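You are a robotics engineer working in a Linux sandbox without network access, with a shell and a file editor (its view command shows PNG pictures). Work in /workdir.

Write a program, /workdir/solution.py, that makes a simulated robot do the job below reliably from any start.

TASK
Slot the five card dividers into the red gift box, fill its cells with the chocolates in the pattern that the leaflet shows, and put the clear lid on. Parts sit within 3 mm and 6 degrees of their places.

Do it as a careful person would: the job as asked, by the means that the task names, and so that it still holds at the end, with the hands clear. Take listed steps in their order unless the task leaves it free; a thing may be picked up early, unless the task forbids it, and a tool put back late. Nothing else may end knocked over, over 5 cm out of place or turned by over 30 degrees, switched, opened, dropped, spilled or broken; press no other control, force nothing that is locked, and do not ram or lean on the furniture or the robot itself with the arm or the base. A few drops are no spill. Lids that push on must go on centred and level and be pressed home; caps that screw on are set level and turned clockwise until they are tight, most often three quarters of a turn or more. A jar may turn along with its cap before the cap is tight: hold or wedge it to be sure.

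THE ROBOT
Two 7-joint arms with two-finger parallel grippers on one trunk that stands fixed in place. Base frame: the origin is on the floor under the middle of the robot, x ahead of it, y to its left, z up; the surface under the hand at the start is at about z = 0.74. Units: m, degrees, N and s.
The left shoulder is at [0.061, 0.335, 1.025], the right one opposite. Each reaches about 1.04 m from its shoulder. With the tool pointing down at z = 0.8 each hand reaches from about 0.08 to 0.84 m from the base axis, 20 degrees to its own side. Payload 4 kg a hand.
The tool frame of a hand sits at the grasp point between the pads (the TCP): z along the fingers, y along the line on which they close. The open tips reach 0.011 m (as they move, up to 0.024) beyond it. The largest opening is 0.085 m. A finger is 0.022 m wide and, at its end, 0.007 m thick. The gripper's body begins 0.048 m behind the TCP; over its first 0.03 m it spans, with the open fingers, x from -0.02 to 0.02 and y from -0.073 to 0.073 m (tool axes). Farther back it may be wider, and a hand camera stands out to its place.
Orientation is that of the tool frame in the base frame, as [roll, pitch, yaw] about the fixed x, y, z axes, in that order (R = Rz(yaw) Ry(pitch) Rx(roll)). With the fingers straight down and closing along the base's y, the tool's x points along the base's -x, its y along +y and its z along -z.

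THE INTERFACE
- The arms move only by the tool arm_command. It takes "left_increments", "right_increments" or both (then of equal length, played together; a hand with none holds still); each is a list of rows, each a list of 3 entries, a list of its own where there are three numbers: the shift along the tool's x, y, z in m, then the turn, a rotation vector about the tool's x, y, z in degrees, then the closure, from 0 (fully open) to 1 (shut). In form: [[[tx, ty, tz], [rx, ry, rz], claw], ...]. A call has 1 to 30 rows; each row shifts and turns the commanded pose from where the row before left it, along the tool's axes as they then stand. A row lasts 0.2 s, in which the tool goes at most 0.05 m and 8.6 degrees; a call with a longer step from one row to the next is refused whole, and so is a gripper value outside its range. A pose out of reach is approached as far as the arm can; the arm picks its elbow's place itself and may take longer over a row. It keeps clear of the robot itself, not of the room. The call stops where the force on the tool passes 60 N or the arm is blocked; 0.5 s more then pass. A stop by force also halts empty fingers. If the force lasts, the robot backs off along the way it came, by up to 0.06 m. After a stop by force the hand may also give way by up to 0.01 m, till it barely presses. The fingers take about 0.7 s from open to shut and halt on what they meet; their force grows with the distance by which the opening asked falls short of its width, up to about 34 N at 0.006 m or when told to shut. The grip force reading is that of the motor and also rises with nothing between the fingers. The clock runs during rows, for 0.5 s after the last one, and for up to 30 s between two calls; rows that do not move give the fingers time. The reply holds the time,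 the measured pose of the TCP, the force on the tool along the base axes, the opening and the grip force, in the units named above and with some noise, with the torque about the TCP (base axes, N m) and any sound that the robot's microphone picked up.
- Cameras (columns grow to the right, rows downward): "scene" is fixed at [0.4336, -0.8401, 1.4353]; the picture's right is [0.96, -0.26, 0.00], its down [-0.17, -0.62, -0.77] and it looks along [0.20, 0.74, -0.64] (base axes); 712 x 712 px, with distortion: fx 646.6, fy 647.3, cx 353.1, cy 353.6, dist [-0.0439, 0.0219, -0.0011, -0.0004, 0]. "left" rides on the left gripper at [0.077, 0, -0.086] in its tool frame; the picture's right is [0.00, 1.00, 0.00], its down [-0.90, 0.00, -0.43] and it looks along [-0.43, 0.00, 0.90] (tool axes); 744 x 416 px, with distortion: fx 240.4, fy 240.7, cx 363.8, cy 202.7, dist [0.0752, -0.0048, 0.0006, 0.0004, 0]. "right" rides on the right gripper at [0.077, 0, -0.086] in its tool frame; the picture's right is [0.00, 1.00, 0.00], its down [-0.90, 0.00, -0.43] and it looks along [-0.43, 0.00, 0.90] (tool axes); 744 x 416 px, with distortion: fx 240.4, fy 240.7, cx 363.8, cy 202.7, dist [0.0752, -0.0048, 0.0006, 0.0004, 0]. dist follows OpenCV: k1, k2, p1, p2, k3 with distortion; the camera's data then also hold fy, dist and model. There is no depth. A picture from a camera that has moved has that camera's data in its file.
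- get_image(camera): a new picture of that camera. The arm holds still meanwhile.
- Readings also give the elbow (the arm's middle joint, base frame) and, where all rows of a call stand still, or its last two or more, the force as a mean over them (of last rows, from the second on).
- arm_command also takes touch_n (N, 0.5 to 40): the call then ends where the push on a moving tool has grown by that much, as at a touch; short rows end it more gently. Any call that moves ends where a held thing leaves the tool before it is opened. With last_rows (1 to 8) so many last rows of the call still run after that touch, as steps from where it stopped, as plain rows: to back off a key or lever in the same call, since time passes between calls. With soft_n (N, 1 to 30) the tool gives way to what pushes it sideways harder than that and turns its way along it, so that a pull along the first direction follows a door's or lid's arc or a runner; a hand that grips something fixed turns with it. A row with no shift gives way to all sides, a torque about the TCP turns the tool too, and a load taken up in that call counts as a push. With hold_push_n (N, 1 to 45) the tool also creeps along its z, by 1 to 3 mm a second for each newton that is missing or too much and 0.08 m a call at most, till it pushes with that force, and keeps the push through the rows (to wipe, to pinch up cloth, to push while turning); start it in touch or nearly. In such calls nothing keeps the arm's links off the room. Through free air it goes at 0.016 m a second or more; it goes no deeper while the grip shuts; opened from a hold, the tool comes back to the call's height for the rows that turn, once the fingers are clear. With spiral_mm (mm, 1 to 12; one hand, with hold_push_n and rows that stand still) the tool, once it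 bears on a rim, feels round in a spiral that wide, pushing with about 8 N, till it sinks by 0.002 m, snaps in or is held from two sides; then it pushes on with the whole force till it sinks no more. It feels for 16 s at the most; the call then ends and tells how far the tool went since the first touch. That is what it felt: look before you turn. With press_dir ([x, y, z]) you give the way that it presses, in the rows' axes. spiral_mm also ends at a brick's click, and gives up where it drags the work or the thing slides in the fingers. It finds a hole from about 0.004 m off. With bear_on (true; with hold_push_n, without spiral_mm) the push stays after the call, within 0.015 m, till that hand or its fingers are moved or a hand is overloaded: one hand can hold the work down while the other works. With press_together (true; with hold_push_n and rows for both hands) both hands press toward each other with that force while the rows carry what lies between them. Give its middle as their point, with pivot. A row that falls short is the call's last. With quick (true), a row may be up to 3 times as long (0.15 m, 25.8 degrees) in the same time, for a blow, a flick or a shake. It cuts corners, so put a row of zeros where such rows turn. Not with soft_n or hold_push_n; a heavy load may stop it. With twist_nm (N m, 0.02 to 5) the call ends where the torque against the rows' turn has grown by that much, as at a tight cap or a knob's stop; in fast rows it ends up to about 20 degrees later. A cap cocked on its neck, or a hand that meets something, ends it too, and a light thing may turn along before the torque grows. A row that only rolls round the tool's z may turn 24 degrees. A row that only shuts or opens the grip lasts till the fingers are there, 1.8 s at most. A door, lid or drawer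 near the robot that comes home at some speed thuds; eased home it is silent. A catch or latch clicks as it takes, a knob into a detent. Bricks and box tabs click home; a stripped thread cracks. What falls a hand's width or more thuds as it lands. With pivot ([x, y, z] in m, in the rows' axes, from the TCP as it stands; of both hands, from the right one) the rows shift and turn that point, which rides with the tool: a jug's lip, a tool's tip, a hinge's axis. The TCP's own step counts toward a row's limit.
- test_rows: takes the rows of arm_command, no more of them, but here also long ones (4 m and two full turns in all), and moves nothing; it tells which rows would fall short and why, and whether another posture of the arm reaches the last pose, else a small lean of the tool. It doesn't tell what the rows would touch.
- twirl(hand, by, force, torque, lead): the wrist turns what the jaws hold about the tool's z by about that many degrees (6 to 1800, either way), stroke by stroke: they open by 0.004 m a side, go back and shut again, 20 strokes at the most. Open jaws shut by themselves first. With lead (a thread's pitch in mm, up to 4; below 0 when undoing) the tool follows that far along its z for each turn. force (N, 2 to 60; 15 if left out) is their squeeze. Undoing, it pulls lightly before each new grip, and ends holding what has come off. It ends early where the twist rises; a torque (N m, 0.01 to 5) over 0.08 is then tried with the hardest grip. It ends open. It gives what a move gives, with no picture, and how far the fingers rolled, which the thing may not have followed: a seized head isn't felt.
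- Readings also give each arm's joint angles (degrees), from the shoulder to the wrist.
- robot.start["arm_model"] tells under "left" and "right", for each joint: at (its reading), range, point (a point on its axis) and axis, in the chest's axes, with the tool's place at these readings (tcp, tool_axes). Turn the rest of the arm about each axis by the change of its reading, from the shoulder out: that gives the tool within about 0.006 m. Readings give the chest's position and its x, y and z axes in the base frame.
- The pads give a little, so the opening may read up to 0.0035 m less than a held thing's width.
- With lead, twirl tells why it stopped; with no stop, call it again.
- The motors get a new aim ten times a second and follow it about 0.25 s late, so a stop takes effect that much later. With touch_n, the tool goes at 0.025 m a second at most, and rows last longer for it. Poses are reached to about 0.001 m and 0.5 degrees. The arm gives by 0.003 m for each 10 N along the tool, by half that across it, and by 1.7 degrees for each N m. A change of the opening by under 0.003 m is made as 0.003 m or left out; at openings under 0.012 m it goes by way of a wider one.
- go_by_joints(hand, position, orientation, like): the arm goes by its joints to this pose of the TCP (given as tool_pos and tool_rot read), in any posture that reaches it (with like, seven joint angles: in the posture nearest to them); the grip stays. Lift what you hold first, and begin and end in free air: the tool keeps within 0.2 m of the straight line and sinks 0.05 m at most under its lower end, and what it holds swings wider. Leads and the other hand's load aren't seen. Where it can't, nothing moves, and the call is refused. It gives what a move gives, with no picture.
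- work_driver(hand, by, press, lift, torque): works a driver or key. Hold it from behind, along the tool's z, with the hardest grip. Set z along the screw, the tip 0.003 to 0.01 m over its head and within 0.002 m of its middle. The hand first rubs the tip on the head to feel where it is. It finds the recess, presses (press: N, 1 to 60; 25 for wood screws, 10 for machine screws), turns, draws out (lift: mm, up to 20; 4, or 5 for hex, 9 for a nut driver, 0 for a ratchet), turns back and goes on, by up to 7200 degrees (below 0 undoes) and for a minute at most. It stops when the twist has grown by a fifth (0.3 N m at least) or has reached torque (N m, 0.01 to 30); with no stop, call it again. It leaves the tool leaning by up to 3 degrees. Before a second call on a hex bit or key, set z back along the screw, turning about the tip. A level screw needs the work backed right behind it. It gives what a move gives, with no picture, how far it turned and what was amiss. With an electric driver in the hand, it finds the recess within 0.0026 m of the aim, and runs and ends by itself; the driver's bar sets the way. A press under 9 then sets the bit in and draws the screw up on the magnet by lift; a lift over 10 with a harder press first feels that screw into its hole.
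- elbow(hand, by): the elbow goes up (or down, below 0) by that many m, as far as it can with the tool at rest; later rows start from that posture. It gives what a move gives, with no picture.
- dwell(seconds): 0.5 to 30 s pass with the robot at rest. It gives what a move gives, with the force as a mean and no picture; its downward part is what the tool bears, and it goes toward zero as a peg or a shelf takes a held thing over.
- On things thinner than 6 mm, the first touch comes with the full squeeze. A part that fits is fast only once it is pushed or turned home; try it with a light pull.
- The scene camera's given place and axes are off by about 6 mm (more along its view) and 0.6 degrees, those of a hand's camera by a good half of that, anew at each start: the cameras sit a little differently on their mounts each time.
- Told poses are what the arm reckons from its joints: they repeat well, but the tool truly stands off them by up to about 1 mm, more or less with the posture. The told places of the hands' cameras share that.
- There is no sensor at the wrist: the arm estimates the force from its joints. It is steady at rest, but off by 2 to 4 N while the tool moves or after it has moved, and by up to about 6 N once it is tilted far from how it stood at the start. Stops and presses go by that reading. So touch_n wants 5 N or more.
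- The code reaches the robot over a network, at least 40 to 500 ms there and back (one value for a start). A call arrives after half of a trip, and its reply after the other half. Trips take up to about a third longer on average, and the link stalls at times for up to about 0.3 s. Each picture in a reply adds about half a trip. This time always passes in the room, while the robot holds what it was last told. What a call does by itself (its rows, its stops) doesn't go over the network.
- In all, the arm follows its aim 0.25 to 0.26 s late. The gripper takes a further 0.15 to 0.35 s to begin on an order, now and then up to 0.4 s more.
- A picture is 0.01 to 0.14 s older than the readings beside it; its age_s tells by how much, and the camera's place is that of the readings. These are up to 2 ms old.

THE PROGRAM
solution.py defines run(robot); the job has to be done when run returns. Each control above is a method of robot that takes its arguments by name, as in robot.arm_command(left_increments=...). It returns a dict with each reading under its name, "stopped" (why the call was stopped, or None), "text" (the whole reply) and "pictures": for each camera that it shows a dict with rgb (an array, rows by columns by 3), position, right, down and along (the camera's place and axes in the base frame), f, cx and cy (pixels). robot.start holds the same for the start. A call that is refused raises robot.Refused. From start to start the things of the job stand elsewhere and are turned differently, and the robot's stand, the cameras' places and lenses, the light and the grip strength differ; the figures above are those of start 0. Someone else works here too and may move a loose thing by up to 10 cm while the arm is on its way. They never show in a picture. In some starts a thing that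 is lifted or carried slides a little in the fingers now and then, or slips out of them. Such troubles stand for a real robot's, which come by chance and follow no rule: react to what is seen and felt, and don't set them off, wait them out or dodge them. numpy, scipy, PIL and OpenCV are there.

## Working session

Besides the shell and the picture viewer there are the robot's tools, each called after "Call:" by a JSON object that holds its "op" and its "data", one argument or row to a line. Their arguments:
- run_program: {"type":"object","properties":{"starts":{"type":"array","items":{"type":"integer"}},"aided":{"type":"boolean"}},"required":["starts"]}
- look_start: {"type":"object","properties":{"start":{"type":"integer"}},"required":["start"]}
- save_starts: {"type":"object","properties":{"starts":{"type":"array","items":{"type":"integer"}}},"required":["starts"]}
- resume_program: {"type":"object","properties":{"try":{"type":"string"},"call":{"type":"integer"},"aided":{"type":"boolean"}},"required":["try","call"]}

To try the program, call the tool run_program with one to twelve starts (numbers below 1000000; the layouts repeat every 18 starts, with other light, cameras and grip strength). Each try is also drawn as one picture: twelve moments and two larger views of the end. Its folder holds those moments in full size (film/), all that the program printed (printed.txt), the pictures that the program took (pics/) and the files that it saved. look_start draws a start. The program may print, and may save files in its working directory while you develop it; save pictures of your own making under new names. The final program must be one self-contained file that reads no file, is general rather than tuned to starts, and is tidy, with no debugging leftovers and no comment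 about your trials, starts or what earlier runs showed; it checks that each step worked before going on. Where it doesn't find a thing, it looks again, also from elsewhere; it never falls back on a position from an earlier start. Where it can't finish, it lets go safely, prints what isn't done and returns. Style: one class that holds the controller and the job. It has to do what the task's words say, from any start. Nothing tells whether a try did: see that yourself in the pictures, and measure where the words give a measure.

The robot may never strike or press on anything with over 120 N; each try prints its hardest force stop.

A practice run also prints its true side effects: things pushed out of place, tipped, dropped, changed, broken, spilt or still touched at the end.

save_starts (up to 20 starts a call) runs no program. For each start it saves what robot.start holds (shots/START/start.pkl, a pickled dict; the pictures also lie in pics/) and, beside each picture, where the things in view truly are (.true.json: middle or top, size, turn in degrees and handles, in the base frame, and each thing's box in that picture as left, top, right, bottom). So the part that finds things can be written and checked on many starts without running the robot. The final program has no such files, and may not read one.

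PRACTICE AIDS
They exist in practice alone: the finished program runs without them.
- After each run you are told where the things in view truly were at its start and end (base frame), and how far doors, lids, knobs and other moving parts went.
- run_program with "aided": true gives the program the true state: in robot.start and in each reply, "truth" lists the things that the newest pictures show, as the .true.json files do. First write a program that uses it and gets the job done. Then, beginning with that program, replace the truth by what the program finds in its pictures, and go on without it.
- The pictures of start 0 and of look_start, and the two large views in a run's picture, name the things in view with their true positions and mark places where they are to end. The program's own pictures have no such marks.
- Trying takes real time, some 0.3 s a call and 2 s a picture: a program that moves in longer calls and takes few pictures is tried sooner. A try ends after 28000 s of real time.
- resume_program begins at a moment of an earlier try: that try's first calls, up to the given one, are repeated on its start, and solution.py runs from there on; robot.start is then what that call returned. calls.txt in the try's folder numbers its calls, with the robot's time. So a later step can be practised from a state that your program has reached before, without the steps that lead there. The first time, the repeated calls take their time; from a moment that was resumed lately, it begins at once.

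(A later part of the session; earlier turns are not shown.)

View /workdir/v/a.jpg

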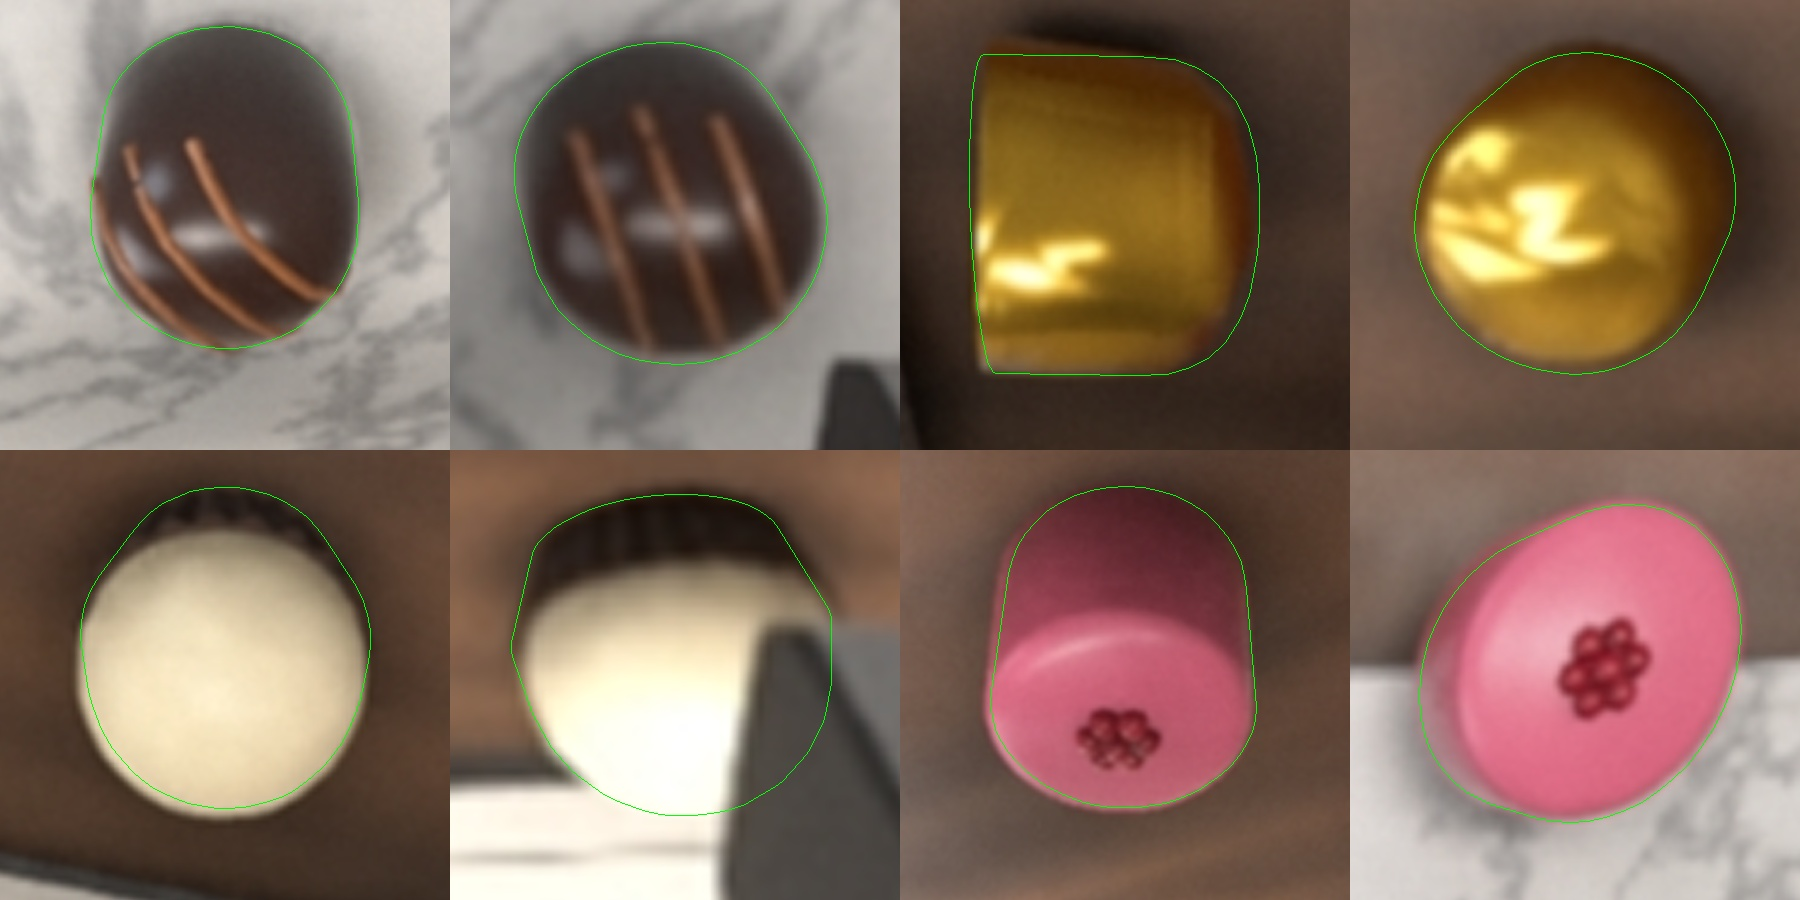

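```bash
cd /workdir && ls -la . dev runs v | head -120 && cat dev/base.py dev/vis0.py dev/truth.py
```

```text
.:
total 40
drwxr-xr-x  8 agent agent 4096 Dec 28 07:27 .
drwxr-xr-x 22 root  root  4096 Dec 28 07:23 ..
drwxr-xr-x  2 agent agent 4096 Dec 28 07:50 dev
drwxr-xr-x  2 agent agent 4096 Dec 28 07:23 pics
drwxr-xr-x  7 agent agent 4096 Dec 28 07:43 runs
drwxr-xr-x 26 agent agent 4096 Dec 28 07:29 shots
-rw-r--r--  1 agent agent 4708 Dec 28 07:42 solution.py
drwxr-xr-x  3 agent agent 4096 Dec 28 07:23 start0
drwxr-xr-x  2 agent agent 4096 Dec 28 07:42 v

dev:
total 64
drwxr-xr-x 2 agent agent 4096 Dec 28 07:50 .
drwxr-xr-x 8 agent agent 4096 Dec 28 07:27 ..
-rw-r--r-- 1 agent agent 3036 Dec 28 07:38 base.py
-rw-r--r-- 1 agent agent 3438 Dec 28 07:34 cal1.py
-rw-r--r-- 1 agent agent  144 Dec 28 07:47 dump.py
-rw-r--r-- 1 agent agent 1511 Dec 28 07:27 e1.py
-rw-r--r-- 1 agent agent 2086 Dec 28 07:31 e2.py
-rw-r--r-- 1 agent agent 1348 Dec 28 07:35 e3.py
-rw-r--r-- 1 agent agent 1932 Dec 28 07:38 e4.py
-rw-r--r-- 1 agent agent 1672 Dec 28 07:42 e5.py
-rw-r--r-- 1 agent agent 1055 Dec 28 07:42 lid0.py
-rw-r--r-- 1 agent agent  768 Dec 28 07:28 mont.py
-rw-r--r-- 1 agent agent 1603 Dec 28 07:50 prof.py
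-rw-r--r-- 1 agent agent  936 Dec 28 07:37 rack0.py
-rw-r--r-- 1 agent agent  240 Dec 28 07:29 truth.py
-rw-r--r-- 1 agent agent 2883 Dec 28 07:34 vis0.py

runs:
total 28
drwxr-xr-x 7 agent agent 4096 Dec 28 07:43 .
drwxr-xr-x 8 agent agent 4096 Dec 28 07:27 ..
drwxr-xr-x 4 agent agent 4096 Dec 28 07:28 002_start0
drwxr-xr-x 4 agent agent 4096 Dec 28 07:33 004_start0
drwxr-xr-x 4 agent agent 4096 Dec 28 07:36 005_start0
drwxr-xr-x 4 agent agent 4096 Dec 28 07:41 006_start0
drwxr-xr-x 4 agent agent 4096 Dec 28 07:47 007_start0

v:
total 12924
drwxr-xr-x 2 agent agent    4096 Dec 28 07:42 .
drwxr-xr-x 8 agent agent    4096 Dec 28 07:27 ..
-rw-r--r-- 1 agent agent  241897 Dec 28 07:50 a.jpg
-rw-r--r-- 1 agent agent 1134570 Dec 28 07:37 a.png
-rw-r--r-- 1 agent agent  223881 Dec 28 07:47 b.jpg
-rw-r--r-- 1 agent agent  666505 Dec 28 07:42 b.png
-rw-r--r-- 1 agent agent  673245 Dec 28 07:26 m0.jpg
-rw-r--r-- 1 agent agent  698579 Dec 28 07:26 m1.jpg
-rw-r--r-- 1 agent agent  681451 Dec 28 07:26 m2.jpg
-rw-r--r-- 1 agent agent     200 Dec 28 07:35 mount0_left.npy
-rw-r--r-- 1 agent agent     200 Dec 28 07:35 mount0_right.npy
-rw-r--r-- 1 agent agent  401273 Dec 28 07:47 s0.png
-rw-r--r-- 1 agent agent  391871 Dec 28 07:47 s1.png
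-rw-r--r-- 1 agent agent  684627 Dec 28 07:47 s10.png
-rw-r--r-- 1 agent agent  362322 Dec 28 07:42 s11.png
-rw-r--r-- 1 agent agent  391506 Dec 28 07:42 s12.png
-rw-r--r-- 1 agent agent  400398 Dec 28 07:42 s13.png
-rw-r--r-- 1 agent agent  367444 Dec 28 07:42 s14.png
-rw-r--r-- 1 agent agent  397904 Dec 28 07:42 s15.png
-rw-r--r-- 1 agent agent  400997 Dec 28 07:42 s16.png
-rw-r--r-- 1 agent agent  363623 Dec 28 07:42 s17.png
-rw-r--r-- 1 agent agent  371071 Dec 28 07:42 s18.png
-rw-r--r-- 1 agent agent  378560 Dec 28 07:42 s19.png
-rw-r--r-- 1 agent agent  361685 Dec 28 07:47 s2.png
-rw-r--r-- 1 agent agent  374103 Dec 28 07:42 s20.png
-rw-r--r-- 1 agent agent  376321 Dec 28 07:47 s3.png
-rw-r--r-- 1 agent agent  418583 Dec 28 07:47 s4.png
-rw-r--r-- 1 agent agent  417208 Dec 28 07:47 s5.png
-rw-r--r-- 1 agent agent  421008 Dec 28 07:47 s6.png
-rw-r--r-- 1 agent agent  441213 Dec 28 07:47 s7.png
-rw-r--r-- 1 agent agent  694205 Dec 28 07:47 s8.png
-rw-r--r-- 1 agent agent  433029 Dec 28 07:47 s9.png
import numpy as np, cv2, pickle, time
from scipy.spatial.transform import Rotation as Rot

def rpy(r): return Rot.from_euler('xyz', r, degrees=True).as_matrix()
def down(yaw, tilt=0.0):
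    return Rot.from_euler('z', yaw, degrees=True).as_matrix() @ Rot.from_euler('y', -tilt, degrees=True).as_matrix() @ np.diag([-1., 1, -1])

class Bot:
    def __init__(s, robot):
        s.r = robot; s.last = robot.start
        s.claw = {h: float(np.clip(1 - s.last[h + '_opening'] / 0.0853, 0, 1)) for h in ('left', 'right')}
        s.aim = {h: s.pose(h) for h in s.claw}
        s.shots = []
    def pose(s, h):
        return np.array(s.last[h + '_tool_pos']), rpy(s.last[h + '_tool_rot'])
    def cmd(s, h, rows, **kw):
        s.last = s.r.arm_command(**{h + '_increments': rows}, **kw)
        s.claw[h] = rows[-1][2]
        return s.last
    def move(s, h, p, R=None, step=0.04, opening=None, quiet=True, **kw):
        p = np.array(p, float); p0, R0 = s.aim[h]
        if R is None: R = R0
        if opening is not None: s.claw[h] = 1 - opening / 0.0853
        rv = Rot.from_matrix(R0.T @ R).as_rotvec(degrees=True)
        n = int(max(1, np.ceil(np.linalg.norm(p - p0) / step), np.ceil(np.linalg.norm(rv) / 8)))
        rows = [[((R0 @ Rot.from_rotvec(rv * i / n, degrees=True).as_matrix()).T @ (p - p0) / n).tolist(), (rv / n).tolist(), s.claw[h]] for i in range(n)]
        while rows:
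            s.cmd(h, rows[:30], **kw); rows = rows[30:]
            if s.last['stopped']: print('  stopped', s.last['stopped'][:90]); break
        q, Q = s.pose(h); s.aim[h] = p, R
        if s.last['stopped'] and np.linalg.norm(rv) < 1e-3:
            d = (p - p0) / np.linalg.norm(p - p0); s.aim[h] = p0 + d * (d @ (q - p0)), R
        elif np.linalg.norm(q - p) > 0.004: s.aim[h] = q, Q; quiet = False
        extra = [l for l in s.last['text'].split('\n') if not l.startswith(('t:', 'left', 'right', 'chest', 'stopped'))]
        if extra: print('  extra', extra)
        if not quiet or kw: print(h, 'at', q, 'err', np.round((q - p) * 1e3, 1), np.round(Rot.from_matrix(Q @ R.T).as_rotvec(degrees=True), 1), 'F', s.last[h + '_ft_force'], s.last[h+'_torque'], 't', s.last['t'], 'open', s.last[h+'_opening'], s.last[h+'_grasp_force'])
        return s.last
    def grip(s, h, opening):
        s.cmd(h, [[[0, 0, 0], [0, 0, 0], 1 - opening / 0.0853]])
        print(h, 'grip', opening, s.last[h + '_opening'], s.last[h + '_grasp_force'], s.last[h + '_ft_force'], 't', s.last['t'])
    def shot(s, cam, tag=''):
        r = s.r.get_image(camera=cam)
        d = dict(r['pictures'][cam]); d['tag'] = tag; d['cam'] = cam; d['truth'] = r.get('truth')
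        d['last'] = {k: v for k, v in s.last.items() if k not in ('pictures', 'truth')}
        print('shot', len(s.shots), cam, tag)
        s.shots.append(d)
        return d
    def save(s):
        pickle.dump(s.shots, open('shots.pkl', 'wb'))
def show(d, name):
    for t in d['truth']:
        if name in t['name']: print('   ', t['name'], t['centre'], t['yaw'], t['tilt'], t['foot_top_z'])
import numpy as np, cv2, pickle
from scipy.spatial.transform import Rotation as Rot
from scipy.optimize import least_squares
class View:
    def __init__(s,pic):
        s.rgb=pic['rgb']; s.img=s.rgb.astype(np.float32)
        s.p0=np.array(pic['position'],float)
        s.R0=Rot.from_matrix(np.array([pic['right'],pic['down'],pic['along']],float).T).as_matrix()
        s.f=np.array([pic['f'],pic.get('fy',pic['f'])]); s.c=np.array([pic['cx'],pic['cy']]); s.d=np.array(pic.get('dist',np.zeros(5)),float)
        s.mount(np.zeros(6)); s.tag=pic.get('tag'); s.cam=pic.get('cam')
    def mount(s,m):
        s.p=s.p0+s.R0@m[:3]; s.R=s.R0@Rot.from_rotvec(m[3:]).as_matrix()
    def proj(s,P):
        q=(np.asarray(P)-s.p)@s.R; z=np.maximum(q[...,2],1e-3); x=q[...,0]/z; y=q[...,1]/z
        r2=np.minimum(x*x+y*y,4.0); k1,k2,p1,p2,k3=s.d; g=1+r2*(k1+r2*(k2+r2*k3))
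        return np.stack([x*g+2*p1*x*y+p2*(r2+2*x*x), y*g+p1*(r2+2*y*y)+2*p2*x*y],-1)*s.f+s.c
    def ray(s,uv):
        uv=np.asarray(uv,float); K=np.array([[s.f[0],0,s.c[0]],[0,s.f[1],s.c[1]],[0,0,1]])
        n=cv2.undistortPointsIter(uv.reshape(-1,1,2),K,s.d,None,None,(3,30,1e-7)).reshape(uv.shape)
        d=np.concatenate([n,np.ones(n.shape[:-1]+(1,))],-1)@s.R.T
        return d/np.linalg.norm(d,axis=-1,keepdims=True)
    def onz(s,uv,z):
        d=s.ray(uv); return s.p+d*((z-s.p[2])/d[...,2])[...,None]
    def sample(s,uv,img=None):
        img=s.img if img is None else img
        sh=uv.shape[:-1]; m=uv.reshape(sh[0],-1,2).astype(np.float32)
        o=cv2.remap(img,m[...,0],m[...,1],cv2.INTER_LINEAR,borderMode=cv2.BORDER_REPLICATE)
        return o.reshape(sh+img.shape[2:])
def rz(a): c,s=np.cos(a),np.sin(a); return np.array([[c,-s,0],[s,c,0],[0,0,1]])
def edges(v,P,T,O,w,r=4.0):
    """P points, T tangents, O a direction toward which the channel w rises"""
    q=v.proj(P); t=v.proj(P+1e-3*T)-q; t/=np.linalg.norm(t,axis=1,keepdims=True)+1e-9
    n=np.stack([-t[:,1],t[:,0]],1); n*=np.sign(np.sum(n*(v.proj(P+1e-3*O)-q),1))[:,None]
    s=np.arange(-r-2,r+2.01,0.5); a=np.arange(-2,2.1,1)
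    uv=q[:,None,None]+n[:,None,None]*s[None,:,None,None]+t[:,None,None]*a[None,None,:,None]
    col=v.sample(uv).mean(2); pr=col@w
    g=pr[:,3:]-pr[:,:-3]; g=(g[:,1:]+g[:,:-1])/2; sg=s[2:-2]
    k=np.clip(np.argmax(g,1),1,g.shape[1]-2); i=np.arange(len(P))
    a_,b_,c_=g[i,k-1],g[i,k],g[i,k+1]
    off=sg[k]+0.5*np.clip(0.5*(a_-c_)/np.minimum(a_-2*b_+c_,-1e-6),-1,1)
    e=q+n*off[:,None]
    lo=v.sample((e-n*2.5)[:,None])[:,0]; hi=v.sample((e+n*2.5)[:,None])[:,0]
    H,W=v.img.shape[:2]; ok=(e[:,0]>4)&(e[:,0]<W-5)&(e[:,1]>4)&(e[:,1]<H-5)&(np.abs(off)<r-0.4)
    return e,n,b_,lo,hi,ok
def ortho(v,c,yaw,z,half,res=0.00025):
    a=np.arange(-half[0],half[0],res); b=np.arange(-half[1],half[1],res)
    A,B=np.meshgrid(a,-b); P=np.stack([A,B,0*A],-1)@rz(yaw).T+[c[0],c[1],z]
    return v.sample(v.proj(P))
import json
def truth(i):
    T={}
    for c in ['scene','left','right']:
        for t in json.load(open(f'/workdir/shots/{i}/pics/000_{c}.true.json'))['things']:
            T[(t['name'],tuple(t['centre']))]=t
    return list(T.values())
```

```bash
cd /workdir && cat dev/cal1.py dev/prof.py dev/mont.py dev/dump.py dev/e5.py
```

```text
import sys; sys.path.insert(0,'dev')
from vis0 import *
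S=pickle.load(open('runs/004_start0/shots.pkl','rb'))
V=[View(s) for s in S if s['tag'].startswith('box')]
names='ai bi ao bo zf tf af bf zt'.split()
g=np.array([0.080,0.060,0.0825,0.0625,0.004,0.003,0.0905,0.0705,0.022])
def pts(g,pose,spec):
    # spec rows: side, frac, kind
    ai,bi,ao,bo,zf,tf,af,bf,zt=g
    tab={0:(ai,bi,zf),1:(ai,bi,zt),2:(ao,bo,zt),3:(af,bf,tf),4:(af,bf,0),5:(ai,bi,zt),6:(ao,bo,zt)}
    U=np.array([[1,0,0],[0,1,0],[-1,0,0],[0,-1,0]],float)[spec[:,0].astype(int)]; T=np.stack([-U[:,1],U[:,0],0*U[:,0]],1)
    d=np.array([tab[int(k)] for k in spec[:,2]])
    P=(U+T*spec[:,1:2])*np.c_[d[:,:2],0*d[:,0]]+np.c_[0*d[:,:2],d[:,2]]
    R=rz(pose[2]); return P@R.T+[pose[0],pose[1],0.74],T@R.T,U@R.T
def meas(v,g,pose,r):
    out=[]; c=rz(pose[2]).T@(v.p-[pose[0],pose[1],0.74]); ai,bi,ao,bo,zf,tf,af,bf,zt=g
    for s in range(4):
        cu=[c[0],c[1],-c[0],-c[1]][s]; i,o,f=[(ai,ao,af),(bi,bo,bf)][s%2]
        fr=np.linspace(-.85,.85,30)
        if s%2==0: fr=fr[np.abs(np.abs(fr)*0.06-0.02)>0.011]
        L=[]
        wr=np.array([1,-1.6,0.6])
        L.append((0 if cu<i else 1,np.array([0,1.,0]),-1))
        hid=o+(o-cu)*(zt-tf)/(c[2]-zt)
        if hid>f+0.001: L.append((2,wr,-1))
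        elif hid<f-0.002: L.append((3 if cu<f else 4,wr,-1))
        if cu<i-0.03: L.append((5,np.array([1.,0,0]),1))
        for k,w,sg in L:
            spec=np.c_[np.full(len(fr),s),fr,np.full(len(fr),k)]
            P,T,U=pts(g,pose,spec); e,n,st,lo,hi,ok=edges(v,P,T,U*sg,w,r if k!=5 else min(r,2))
            red=lambda c:(c[:,0]>1.5*c[:,1])&(c[:,2]>c[:,1])
            if k<2: ok&=(st>12)&(hi[:,1]>70)&(lo[:,0]>1.15*lo[:,1])
            elif k==5: ok&=(st>6)&red(lo)&(r<3)
            else: ok&=(st>6)&red(hi)&(lo[:,0]>1.15*lo[:,2])
            out.append((spec[ok],e[ok],n[ok]))
    return [np.concatenate(x) for x in zip(*out)]
for cam in ['left','right']:
    W=[v for v in V if v.cam==cam]
    x=np.r_[np.zeros(6),0.578,0.036,0,g[:6],np.zeros(6*len(W))]
    def setm(x):
        for j,v in enumerate(W):
            v.mount(x[:6]); d=x[15+6*j:21+6*j]; v.p=v.p+d[:3]; v.R=Rot.from_rotvec(d[3:]).as_matrix()@v.R
        return np.r_[x[9:15],g[6:]]
    for r in [10,6,3,2.5,2.5]:
        gg=setm(x); M=[meas(v,gg,x[6:9],r) for v in W]
        def res(x):
            gg=setm(x); o=[np.sum((v.proj(pts(gg,x[6:9],m[0])[0])-m[1])*m[2],1) for v,m in zip(W,M)]
            o=np.concatenate(o); o=np.sign(o)*np.sqrt(np.log1p((o/0.5)**2))*0.5/0.3
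            d=x[15:].reshape(-1,6)
            return np.r_[o,(d/[5e-4,5e-4,5e-4,1e-3,1e-3,1e-3]).ravel()*2,(x[9:15]-g[:6])/(0.002 if r<5 else 1e-4)]
        x=least_squares(res,x,x_scale=1e-3,max_nfev=12).x
    gg=setm(x)
    print(cam,'mount mm',np.round(x[:3]*1e3,2),'deg',np.round(np.degrees(x[3:6]),3),'box',np.round(x[6:8],4),np.degrees(x[8]),dict(zip(names,np.round(gg*1e3,2).tolist())))
    for j,(v,m) in enumerate(zip(W,M)):
        o=np.sum((v.proj(pts(gg,x[6:9],m[0])[0])-m[1])*m[2],1); d=x[15+6*j:21+6*j]
        print(v.tag,len(o),'med %.2f'%np.median(abs(o)),{int(k):round(float(np.median(o[m[0][:,2]==k])),2) for k in np.unique(m[0][:,2])},np.round(d[:3]*1e3,2),np.round(np.degrees(d[3:]),2))
    if cam=='left':
        cv2.imwrite('v/a.png',np.vstack([ortho(W[3],x[6:8],x[8],0.762,(0.1,0.08),0.0002),ortho(W[0],x[6:8],x[8],0.762,(0.1,0.08),0.0002)])[...,::-1])
    np.save(f'v/mount0_{cam}.npy',x[:9])
import sys; sys.path.insert(0,'dev')
from vis0 import *
S=pickle.load(open('runs/007_start0/shots.pkl','rb')); S2=pickle.load(open('runs/006_start0/shots.pkl','rb')); S3=pickle.load(open('runs/002_start0/shots.pkl','rb'))
mr=np.load('v/mount0_right.npy')[:6]
def dome(r,z0,h,p=2): t=np.linspace(0,np.pi/2,9); return [(r,0)]+list(zip(r*np.cos(t).clip(0)**(2/p),z0+(h-z0)*np.sin(t)**(2/p)))
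PR=dict(dark=dome(13.7,12,23.5),gold=dome(13.3,13,24,2.6),pink=[(13.5,0),(13.5,18.5),(12,20.3)],white=[(11,0),(13.7,8.5)]+[(13*np.cos(t),11+13*np.sin(t)) for t in np.linspace(0,np.pi/2,8)])
def cloud(n,c,ax=(0,0,1)):
    a=np.linspace(0,2*np.pi,48,endpoint=False); P=np.array([[r*np.cos(t),r*np.sin(t),z-12] for r,z in PR[n] for t in a])*1e-3
    R=Rot.align_vectors([ax],[[0,0,1]])[0].as_matrix(); return P@R.T+c
ims=[]
for s,n,c,ax in [(S[0],'dark',(0.636,-0.22,0.764),(0,0,1)),(S3[12],'dark',(0.599,-0.319,0.764),(0,0,1)),(S[1],'gold',(0.527,-0.073,0.7533),(0,1,0)),(S3[13],'gold',(0.46,-0.165,0.752),(0,0,1)),(S[2],'white',(0.759,-0.172,0.752),(0,0,1)),(S[0],'white',(0.759,-0.172,0.752),(0,0,1)),(S[3],'pink',(0.602,-0.398,0.752),(0,0,1)),(S3[12],'pink',(0.521,-0.313,0.764),(0,0,1))]:
    v=View(s); v.mount(mr); q=v.proj(cloud(n,c,ax)); m=v.proj(np.array(c)); half=max(np.ptp(q,axis=0))*0.7; k=225/half
    M=np.array([[k,0,225-k*m[0]],[0,k,225-k*m[1]]]); im=cv2.warpAffine(v.rgb,M,(450,450),flags=cv2.INTER_CUBIC)
    h=cv2.convexHull((q*k+M[:,2]).astype(np.int32)); cv2.polylines(im,[h],True,(0,255,0),1); ims.append(im)
cv2.imwrite('v/a.jpg',np.vstack([np.hstack(ims[:4]),np.hstack(ims[4:])])[...,::-1])
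import sys,cv2,numpy as np
# mont.py out cols scale files...
out,cols,sc=sys.argv[1],int(sys.argv[2]),float(sys.argv[3])
ims=[]
for f in sys.argv[4:]:
    crop=None
    if '@' in f: f,c=f.split('@'); crop=[int(x) for x in c.split(',')]
    im=cv2.imread(f)
    if crop: im=im[crop[1]:crop[3],crop[0]:crop[2]]
    im=cv2.resize(im,None,fx=sc,fy=sc,interpolation=cv2.INTER_CUBIC if sc>=1 else cv2.INTER_AREA)
    cv2.putText(im,f.split('/')[-1][:-4],(5,16),0,0.55,(0,255,0),1); ims.append(im)
H=max(i.shape[0] for i in ims);W=max(i.shape[1] for i in ims)
ims=[cv2.copyMakeBorder(i,0,H-i.shape[0],0,W-i.shape[1],0) for i in ims]
while len(ims)%cols: ims.append(np.zeros_like(ims[0]))
cv2.imwrite(out,np.vstack([np.hstack(ims[k:k+cols]) for k in range(0,len(ims),cols)]))
import pickle,cv2,sys
S=pickle.load(open(sys.argv[1]+'/shots.pkl','rb'))
for i,s in enumerate(S): cv2.imwrite(f'v/s{i}.png',s['rgb'][...,::-1])
def run(robot):
    b = Bot(robot)
    L = 'left'; Rr = 'right'
    b.move(Rr,[0.55,-0.15,0.9],down(-45),opening=0.085)
    for name,c,z,yaw in [('dark',(0.636,-0.22),0.752,-5),('gold',(0.527,-0.073),0.74,0),('white',(0.759,-0.172),0.74,20),('pink',(0.602,-0.398),0.74,-30)]:
        d=np.array([np.cos(np.radians(yaw)),np.sin(np.radians(yaw))])
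        t=np.array(c)+d*0.05
        if name=='white': t=np.array(c)+d*0.04
        b.move(Rr,[*t,0.85],down(yaw,30))
        b.move(Rr,[*t,0.795 if name in('dark','gold','white') else 0.78],quiet=False)
        b.shot(Rr,name+' side')
        b.move(Rr,[*t,0.85])
    b.move(Rr,[0.5,-0.2,0.9],down(-30))
    b.move(Rr,[0.4,-0.4,1.0],down(-60))
    lid=np.array([0.781,0.168]); B=np.array([0.574,0.037])
    b.move(L,[0.6,0.25,0.9],down(184,-10),opening=0.06)
    b.move(L,[*lid,0.86],down(184,-15),quiet=False); b.shot(L,'lid above')
    b.move(L,[lid[0]-0.005,lid[1],0.83]); b.shot(L,'lid near')
    b.move(L,[lid[0]-0.005,lid[1],0.785],step=0.003,touch_n=5)
    p=b.aim[L][0]
    b.move(L,p+[0,0,0.0025],quiet=False)
    b.grip(L,0.0)
    b.move(L,p+[0,0,0.06],step=0.015,quiet=False); b.shot(L,'lid held')
    R=down(91,-15); off=np.array([0,0.005])
    b.move(L,[*(B+off),p[2]+0.06],R,step=0.025,quiet=False)
    b.move(L,[*(B+off),p[2]+0.04],quiet=False); b.shot(L,'lid over box'); b.shot('scene')
    b.move(L,[*(B+off),p[2]-0.005],step=0.003,touch_n=6)
    for k in range(4):
        b.move(L,b.aim[L][0]-[0,0,0.002],quiet=False)
    b.move(L,b.aim[L][0]+[0,0,0.006],quiet=False)
    b.grip(L,0.05)
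    b.move(L,b.aim[L][0]+[0,0,0.06]); d=b.shot(L,'lid on'); show(d,'lid'); show(d,'box'); b.shot('scene')
    b.save()
```

View /workdir/start0/pics/000_scene.png

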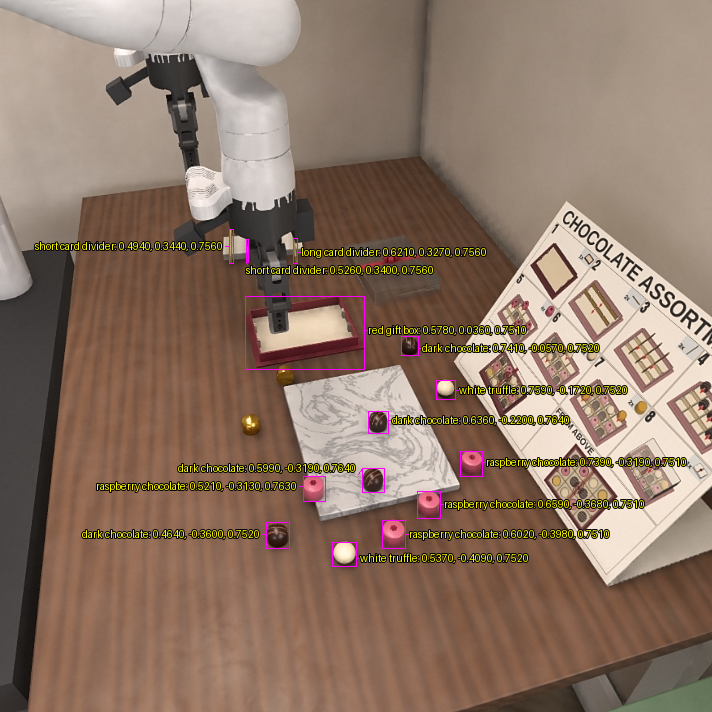

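```bash
cd /workdir && python3 - <<'E'
import pickle,cv2,numpy as np
for r in ['002','004','006','007']:
    S=pickle.load(open(f'runs/{r}_start0/shots.pkl','rb'))
    print(r,[(i,s['cam'][0],s['tag']) for i,s in enumerate(S)])
S=pickle.load(open('runs/002_start0/shots.pkl','rb'))
ims=[s['rgb'][...,::-1].copy() for s in S if s['cam']!='scene']
idx=[i for i,s in enumerate(S) if s['cam']!='scene']
for i,im in zip(idx,ims): cv2.putText(im,str(i),(5,25),0,0.9,(0,255,0),2)
ims=[cv2.resize(i,None,fx=0.65,fy=0.65,interpolation=cv2.INTER_AREA) for i in ims]
while len(ims)%3: ims.append(ims[0]*0)
cv2.imwrite('v/a.jpg',np.vstack([np.hstack(ims[k:k+3]) for k in range(0,len(ims),3)]))
cv2.imwrite('v/b.png',cv2.resize(S[14]['rgb'][...,::-1],None,fx=2,fy=2,interpolation=cv2.INTER_CUBIC))
E
cat shots/0/pics/000_scene.true.json | head -c 1500
```

```text
002 [(0, 'l', 'box'), (1, 'l', 'box low'), (2, 'l', 'box low far'), (3, 'l', 'box side'), (4, 'l', 'box side slot'), (5, 'l', 'rack'), (6, 'l', 'rack low'), (7, 'l', 'rack low 2'), (8, 'l', 'rack along'), (9, 'l', 'lid'), (10, 'l', 'lid low'), (11, 'r', 'chocs'), (12, 'r', 'chocs low'), (13, 'r', 'gold low'), (14, 'r', 'leaflet'), (15, 's', '')]
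004 [(0, 'l', 'box 0 0 0.83'), (1, 'l', 'box 0 0 0.92'), (2, 'l', 'box 45 0 0.83'), (3, 'l', 'box 90 0 0.82'), (4, 'l', 'box 135 0 0.83'), (5, 'l', 'box 180 0 0.83'), (6, 'l', 'box 180 -20 0.83'), (7, 'l', 'box 90 -20 0.82'), (8, 'l', 'box 90 20 0.82'), (9, 'l', 'box 0 -20 0.83'), (10, 'l', 'box 0 20 0.82'), (11, 'l', 'box -45 0 0.83'), (12, 'l', 'box -90 0 0.83'), (13, 'l', 'claw 0.3'), (14, 'l', 'claw 0.6'), (15, 'l', 'claw 0.8'), (16, 'l', 'claw 1.0'), (17, 'r', 'box 0 0 0.83'), (18, 'r', 'box 0 0 0.92'), (19, 'r', 'box 45 0 0.83'), (20, 'r', 'box 90 0 0.82'), (21, 'r', 'box 135 0 0.83'), (22, 'r', 'box 90 -20 0.82'), (23, 'r', 'box 90 20 0.82'), (24, 'r', 'box 0 -20 0.83'), (25, 'r', 'box 0 20 0.82'), (26, 'r', 'box -45 0 0.83'), (27, 'r', 'box -90 0 0.83')]
006 [(0, 'l', 'held'), (1, 'r', 'side'), (2, 'l', 'after'), (3, 'l', 'after'), (4, 'l', 'held'), (5, 'r', 'side'), (6, 'l', 'after'), (7, 'l', 'after'), (8, 'l', 'after'), (9, 'r', 'dark above'), (10, 'r', 'dark held'), (11, 'r', 'dark placed'), (12, 'r', 'pink above'), (13, 'r', 'pink held'), (14, 'r', 'pink placed'), (15, 'r', 'white above'), (16, 'r', 'white held'), (17, 'r', 'white placed'), (18, 'r', 'gold above'), (19, 'r', 'gold held'), (20, 'r', 'gold placed')]
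007 [(0, 'r', 'dark side'), (1, 'r', 'gold side'), (2, 'r', 'white side'), (3, 'r', 'pink side'), (4, 'l', 'lid above'), (5, 'l', 'lid near'), (6, 'l', 'lid held'), (7, 'l', 'lid over box'), (8, 's', ''), (9, 'l', 'lid on'), (10, 's', '')]
{"time_s": 0.0, "things": [{"name": "red gift box", "centre": [0.578, 0.036, 0.751], "size": [0.181, 0.141, 0.022], "yaw": 180.0, "tilt": 0, "foot_top_z": [0.74, 0.762], "box": [245, 296, 364, 369]}, {"name": "long card divider", "centre": [0.621, 0.327, 0.756], "size": [0.158, 0.002, 0.016], "yaw": -98.0, "tilt": 0, "foot_top_z": [0.748, 0.764], "box": [293, 238, 297, 263]}, {"name": "long card divider", "centre": [0.558, 0.335, 0.756], "size": [0.158, 0.002, 0.016], "yaw": -98.0, "tilt": 0, "foot_top_z": [0.748, 0.764]}, {"name": "short card divider", "centre": [0.494, 0.344, 0.756], "size": [0.118, 0.002, 0.016], "yaw": -98.0, "tilt": 0, "foot_top_z": [0.748, 0.764], "box": [229, 229, 233, 263]}, {"name": "short card divider", "centre": [0.526, 0.34, 0.756], "size": [0.118, 0.002, 0.016], "yaw": -98.0, "tilt": 0, "foot_top_z": [0.748, 0.764], "box": [246, 239, 248, 262]}, {"name": "short card divider", "centre": [0.589, 0.331, 0.756], "size": [0.118, 0.002, 0.016], "yaw": -98.0, "tilt": 0, "foot_top_z": [0.748, 0.764]}, {"name": "dark chocolate", "centre": [0.464, -0.36, 0.752], "size": [0.028, 0.028, 0.024], "yaw": 159.0, "tilt": 0, "foot_top_z": [0.74, 0.764], "box": [266, 522, 289, 548]}, {"name": "dark chocolate", "centre": [0.599, -0.319, 0.764], "size": [0.028, 0.028, 0.024], "yaw": 15.0, "tilt": 0, "foot_top_z": [0.752, 0.776], "box": [362, 468, 384, 492]}, {"name": "dark chocolate", "centre": [0.741, -0.057, 0.752], "size": [0.028, 0.028, 0.024], "yaw": 70.0, "tilt
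```

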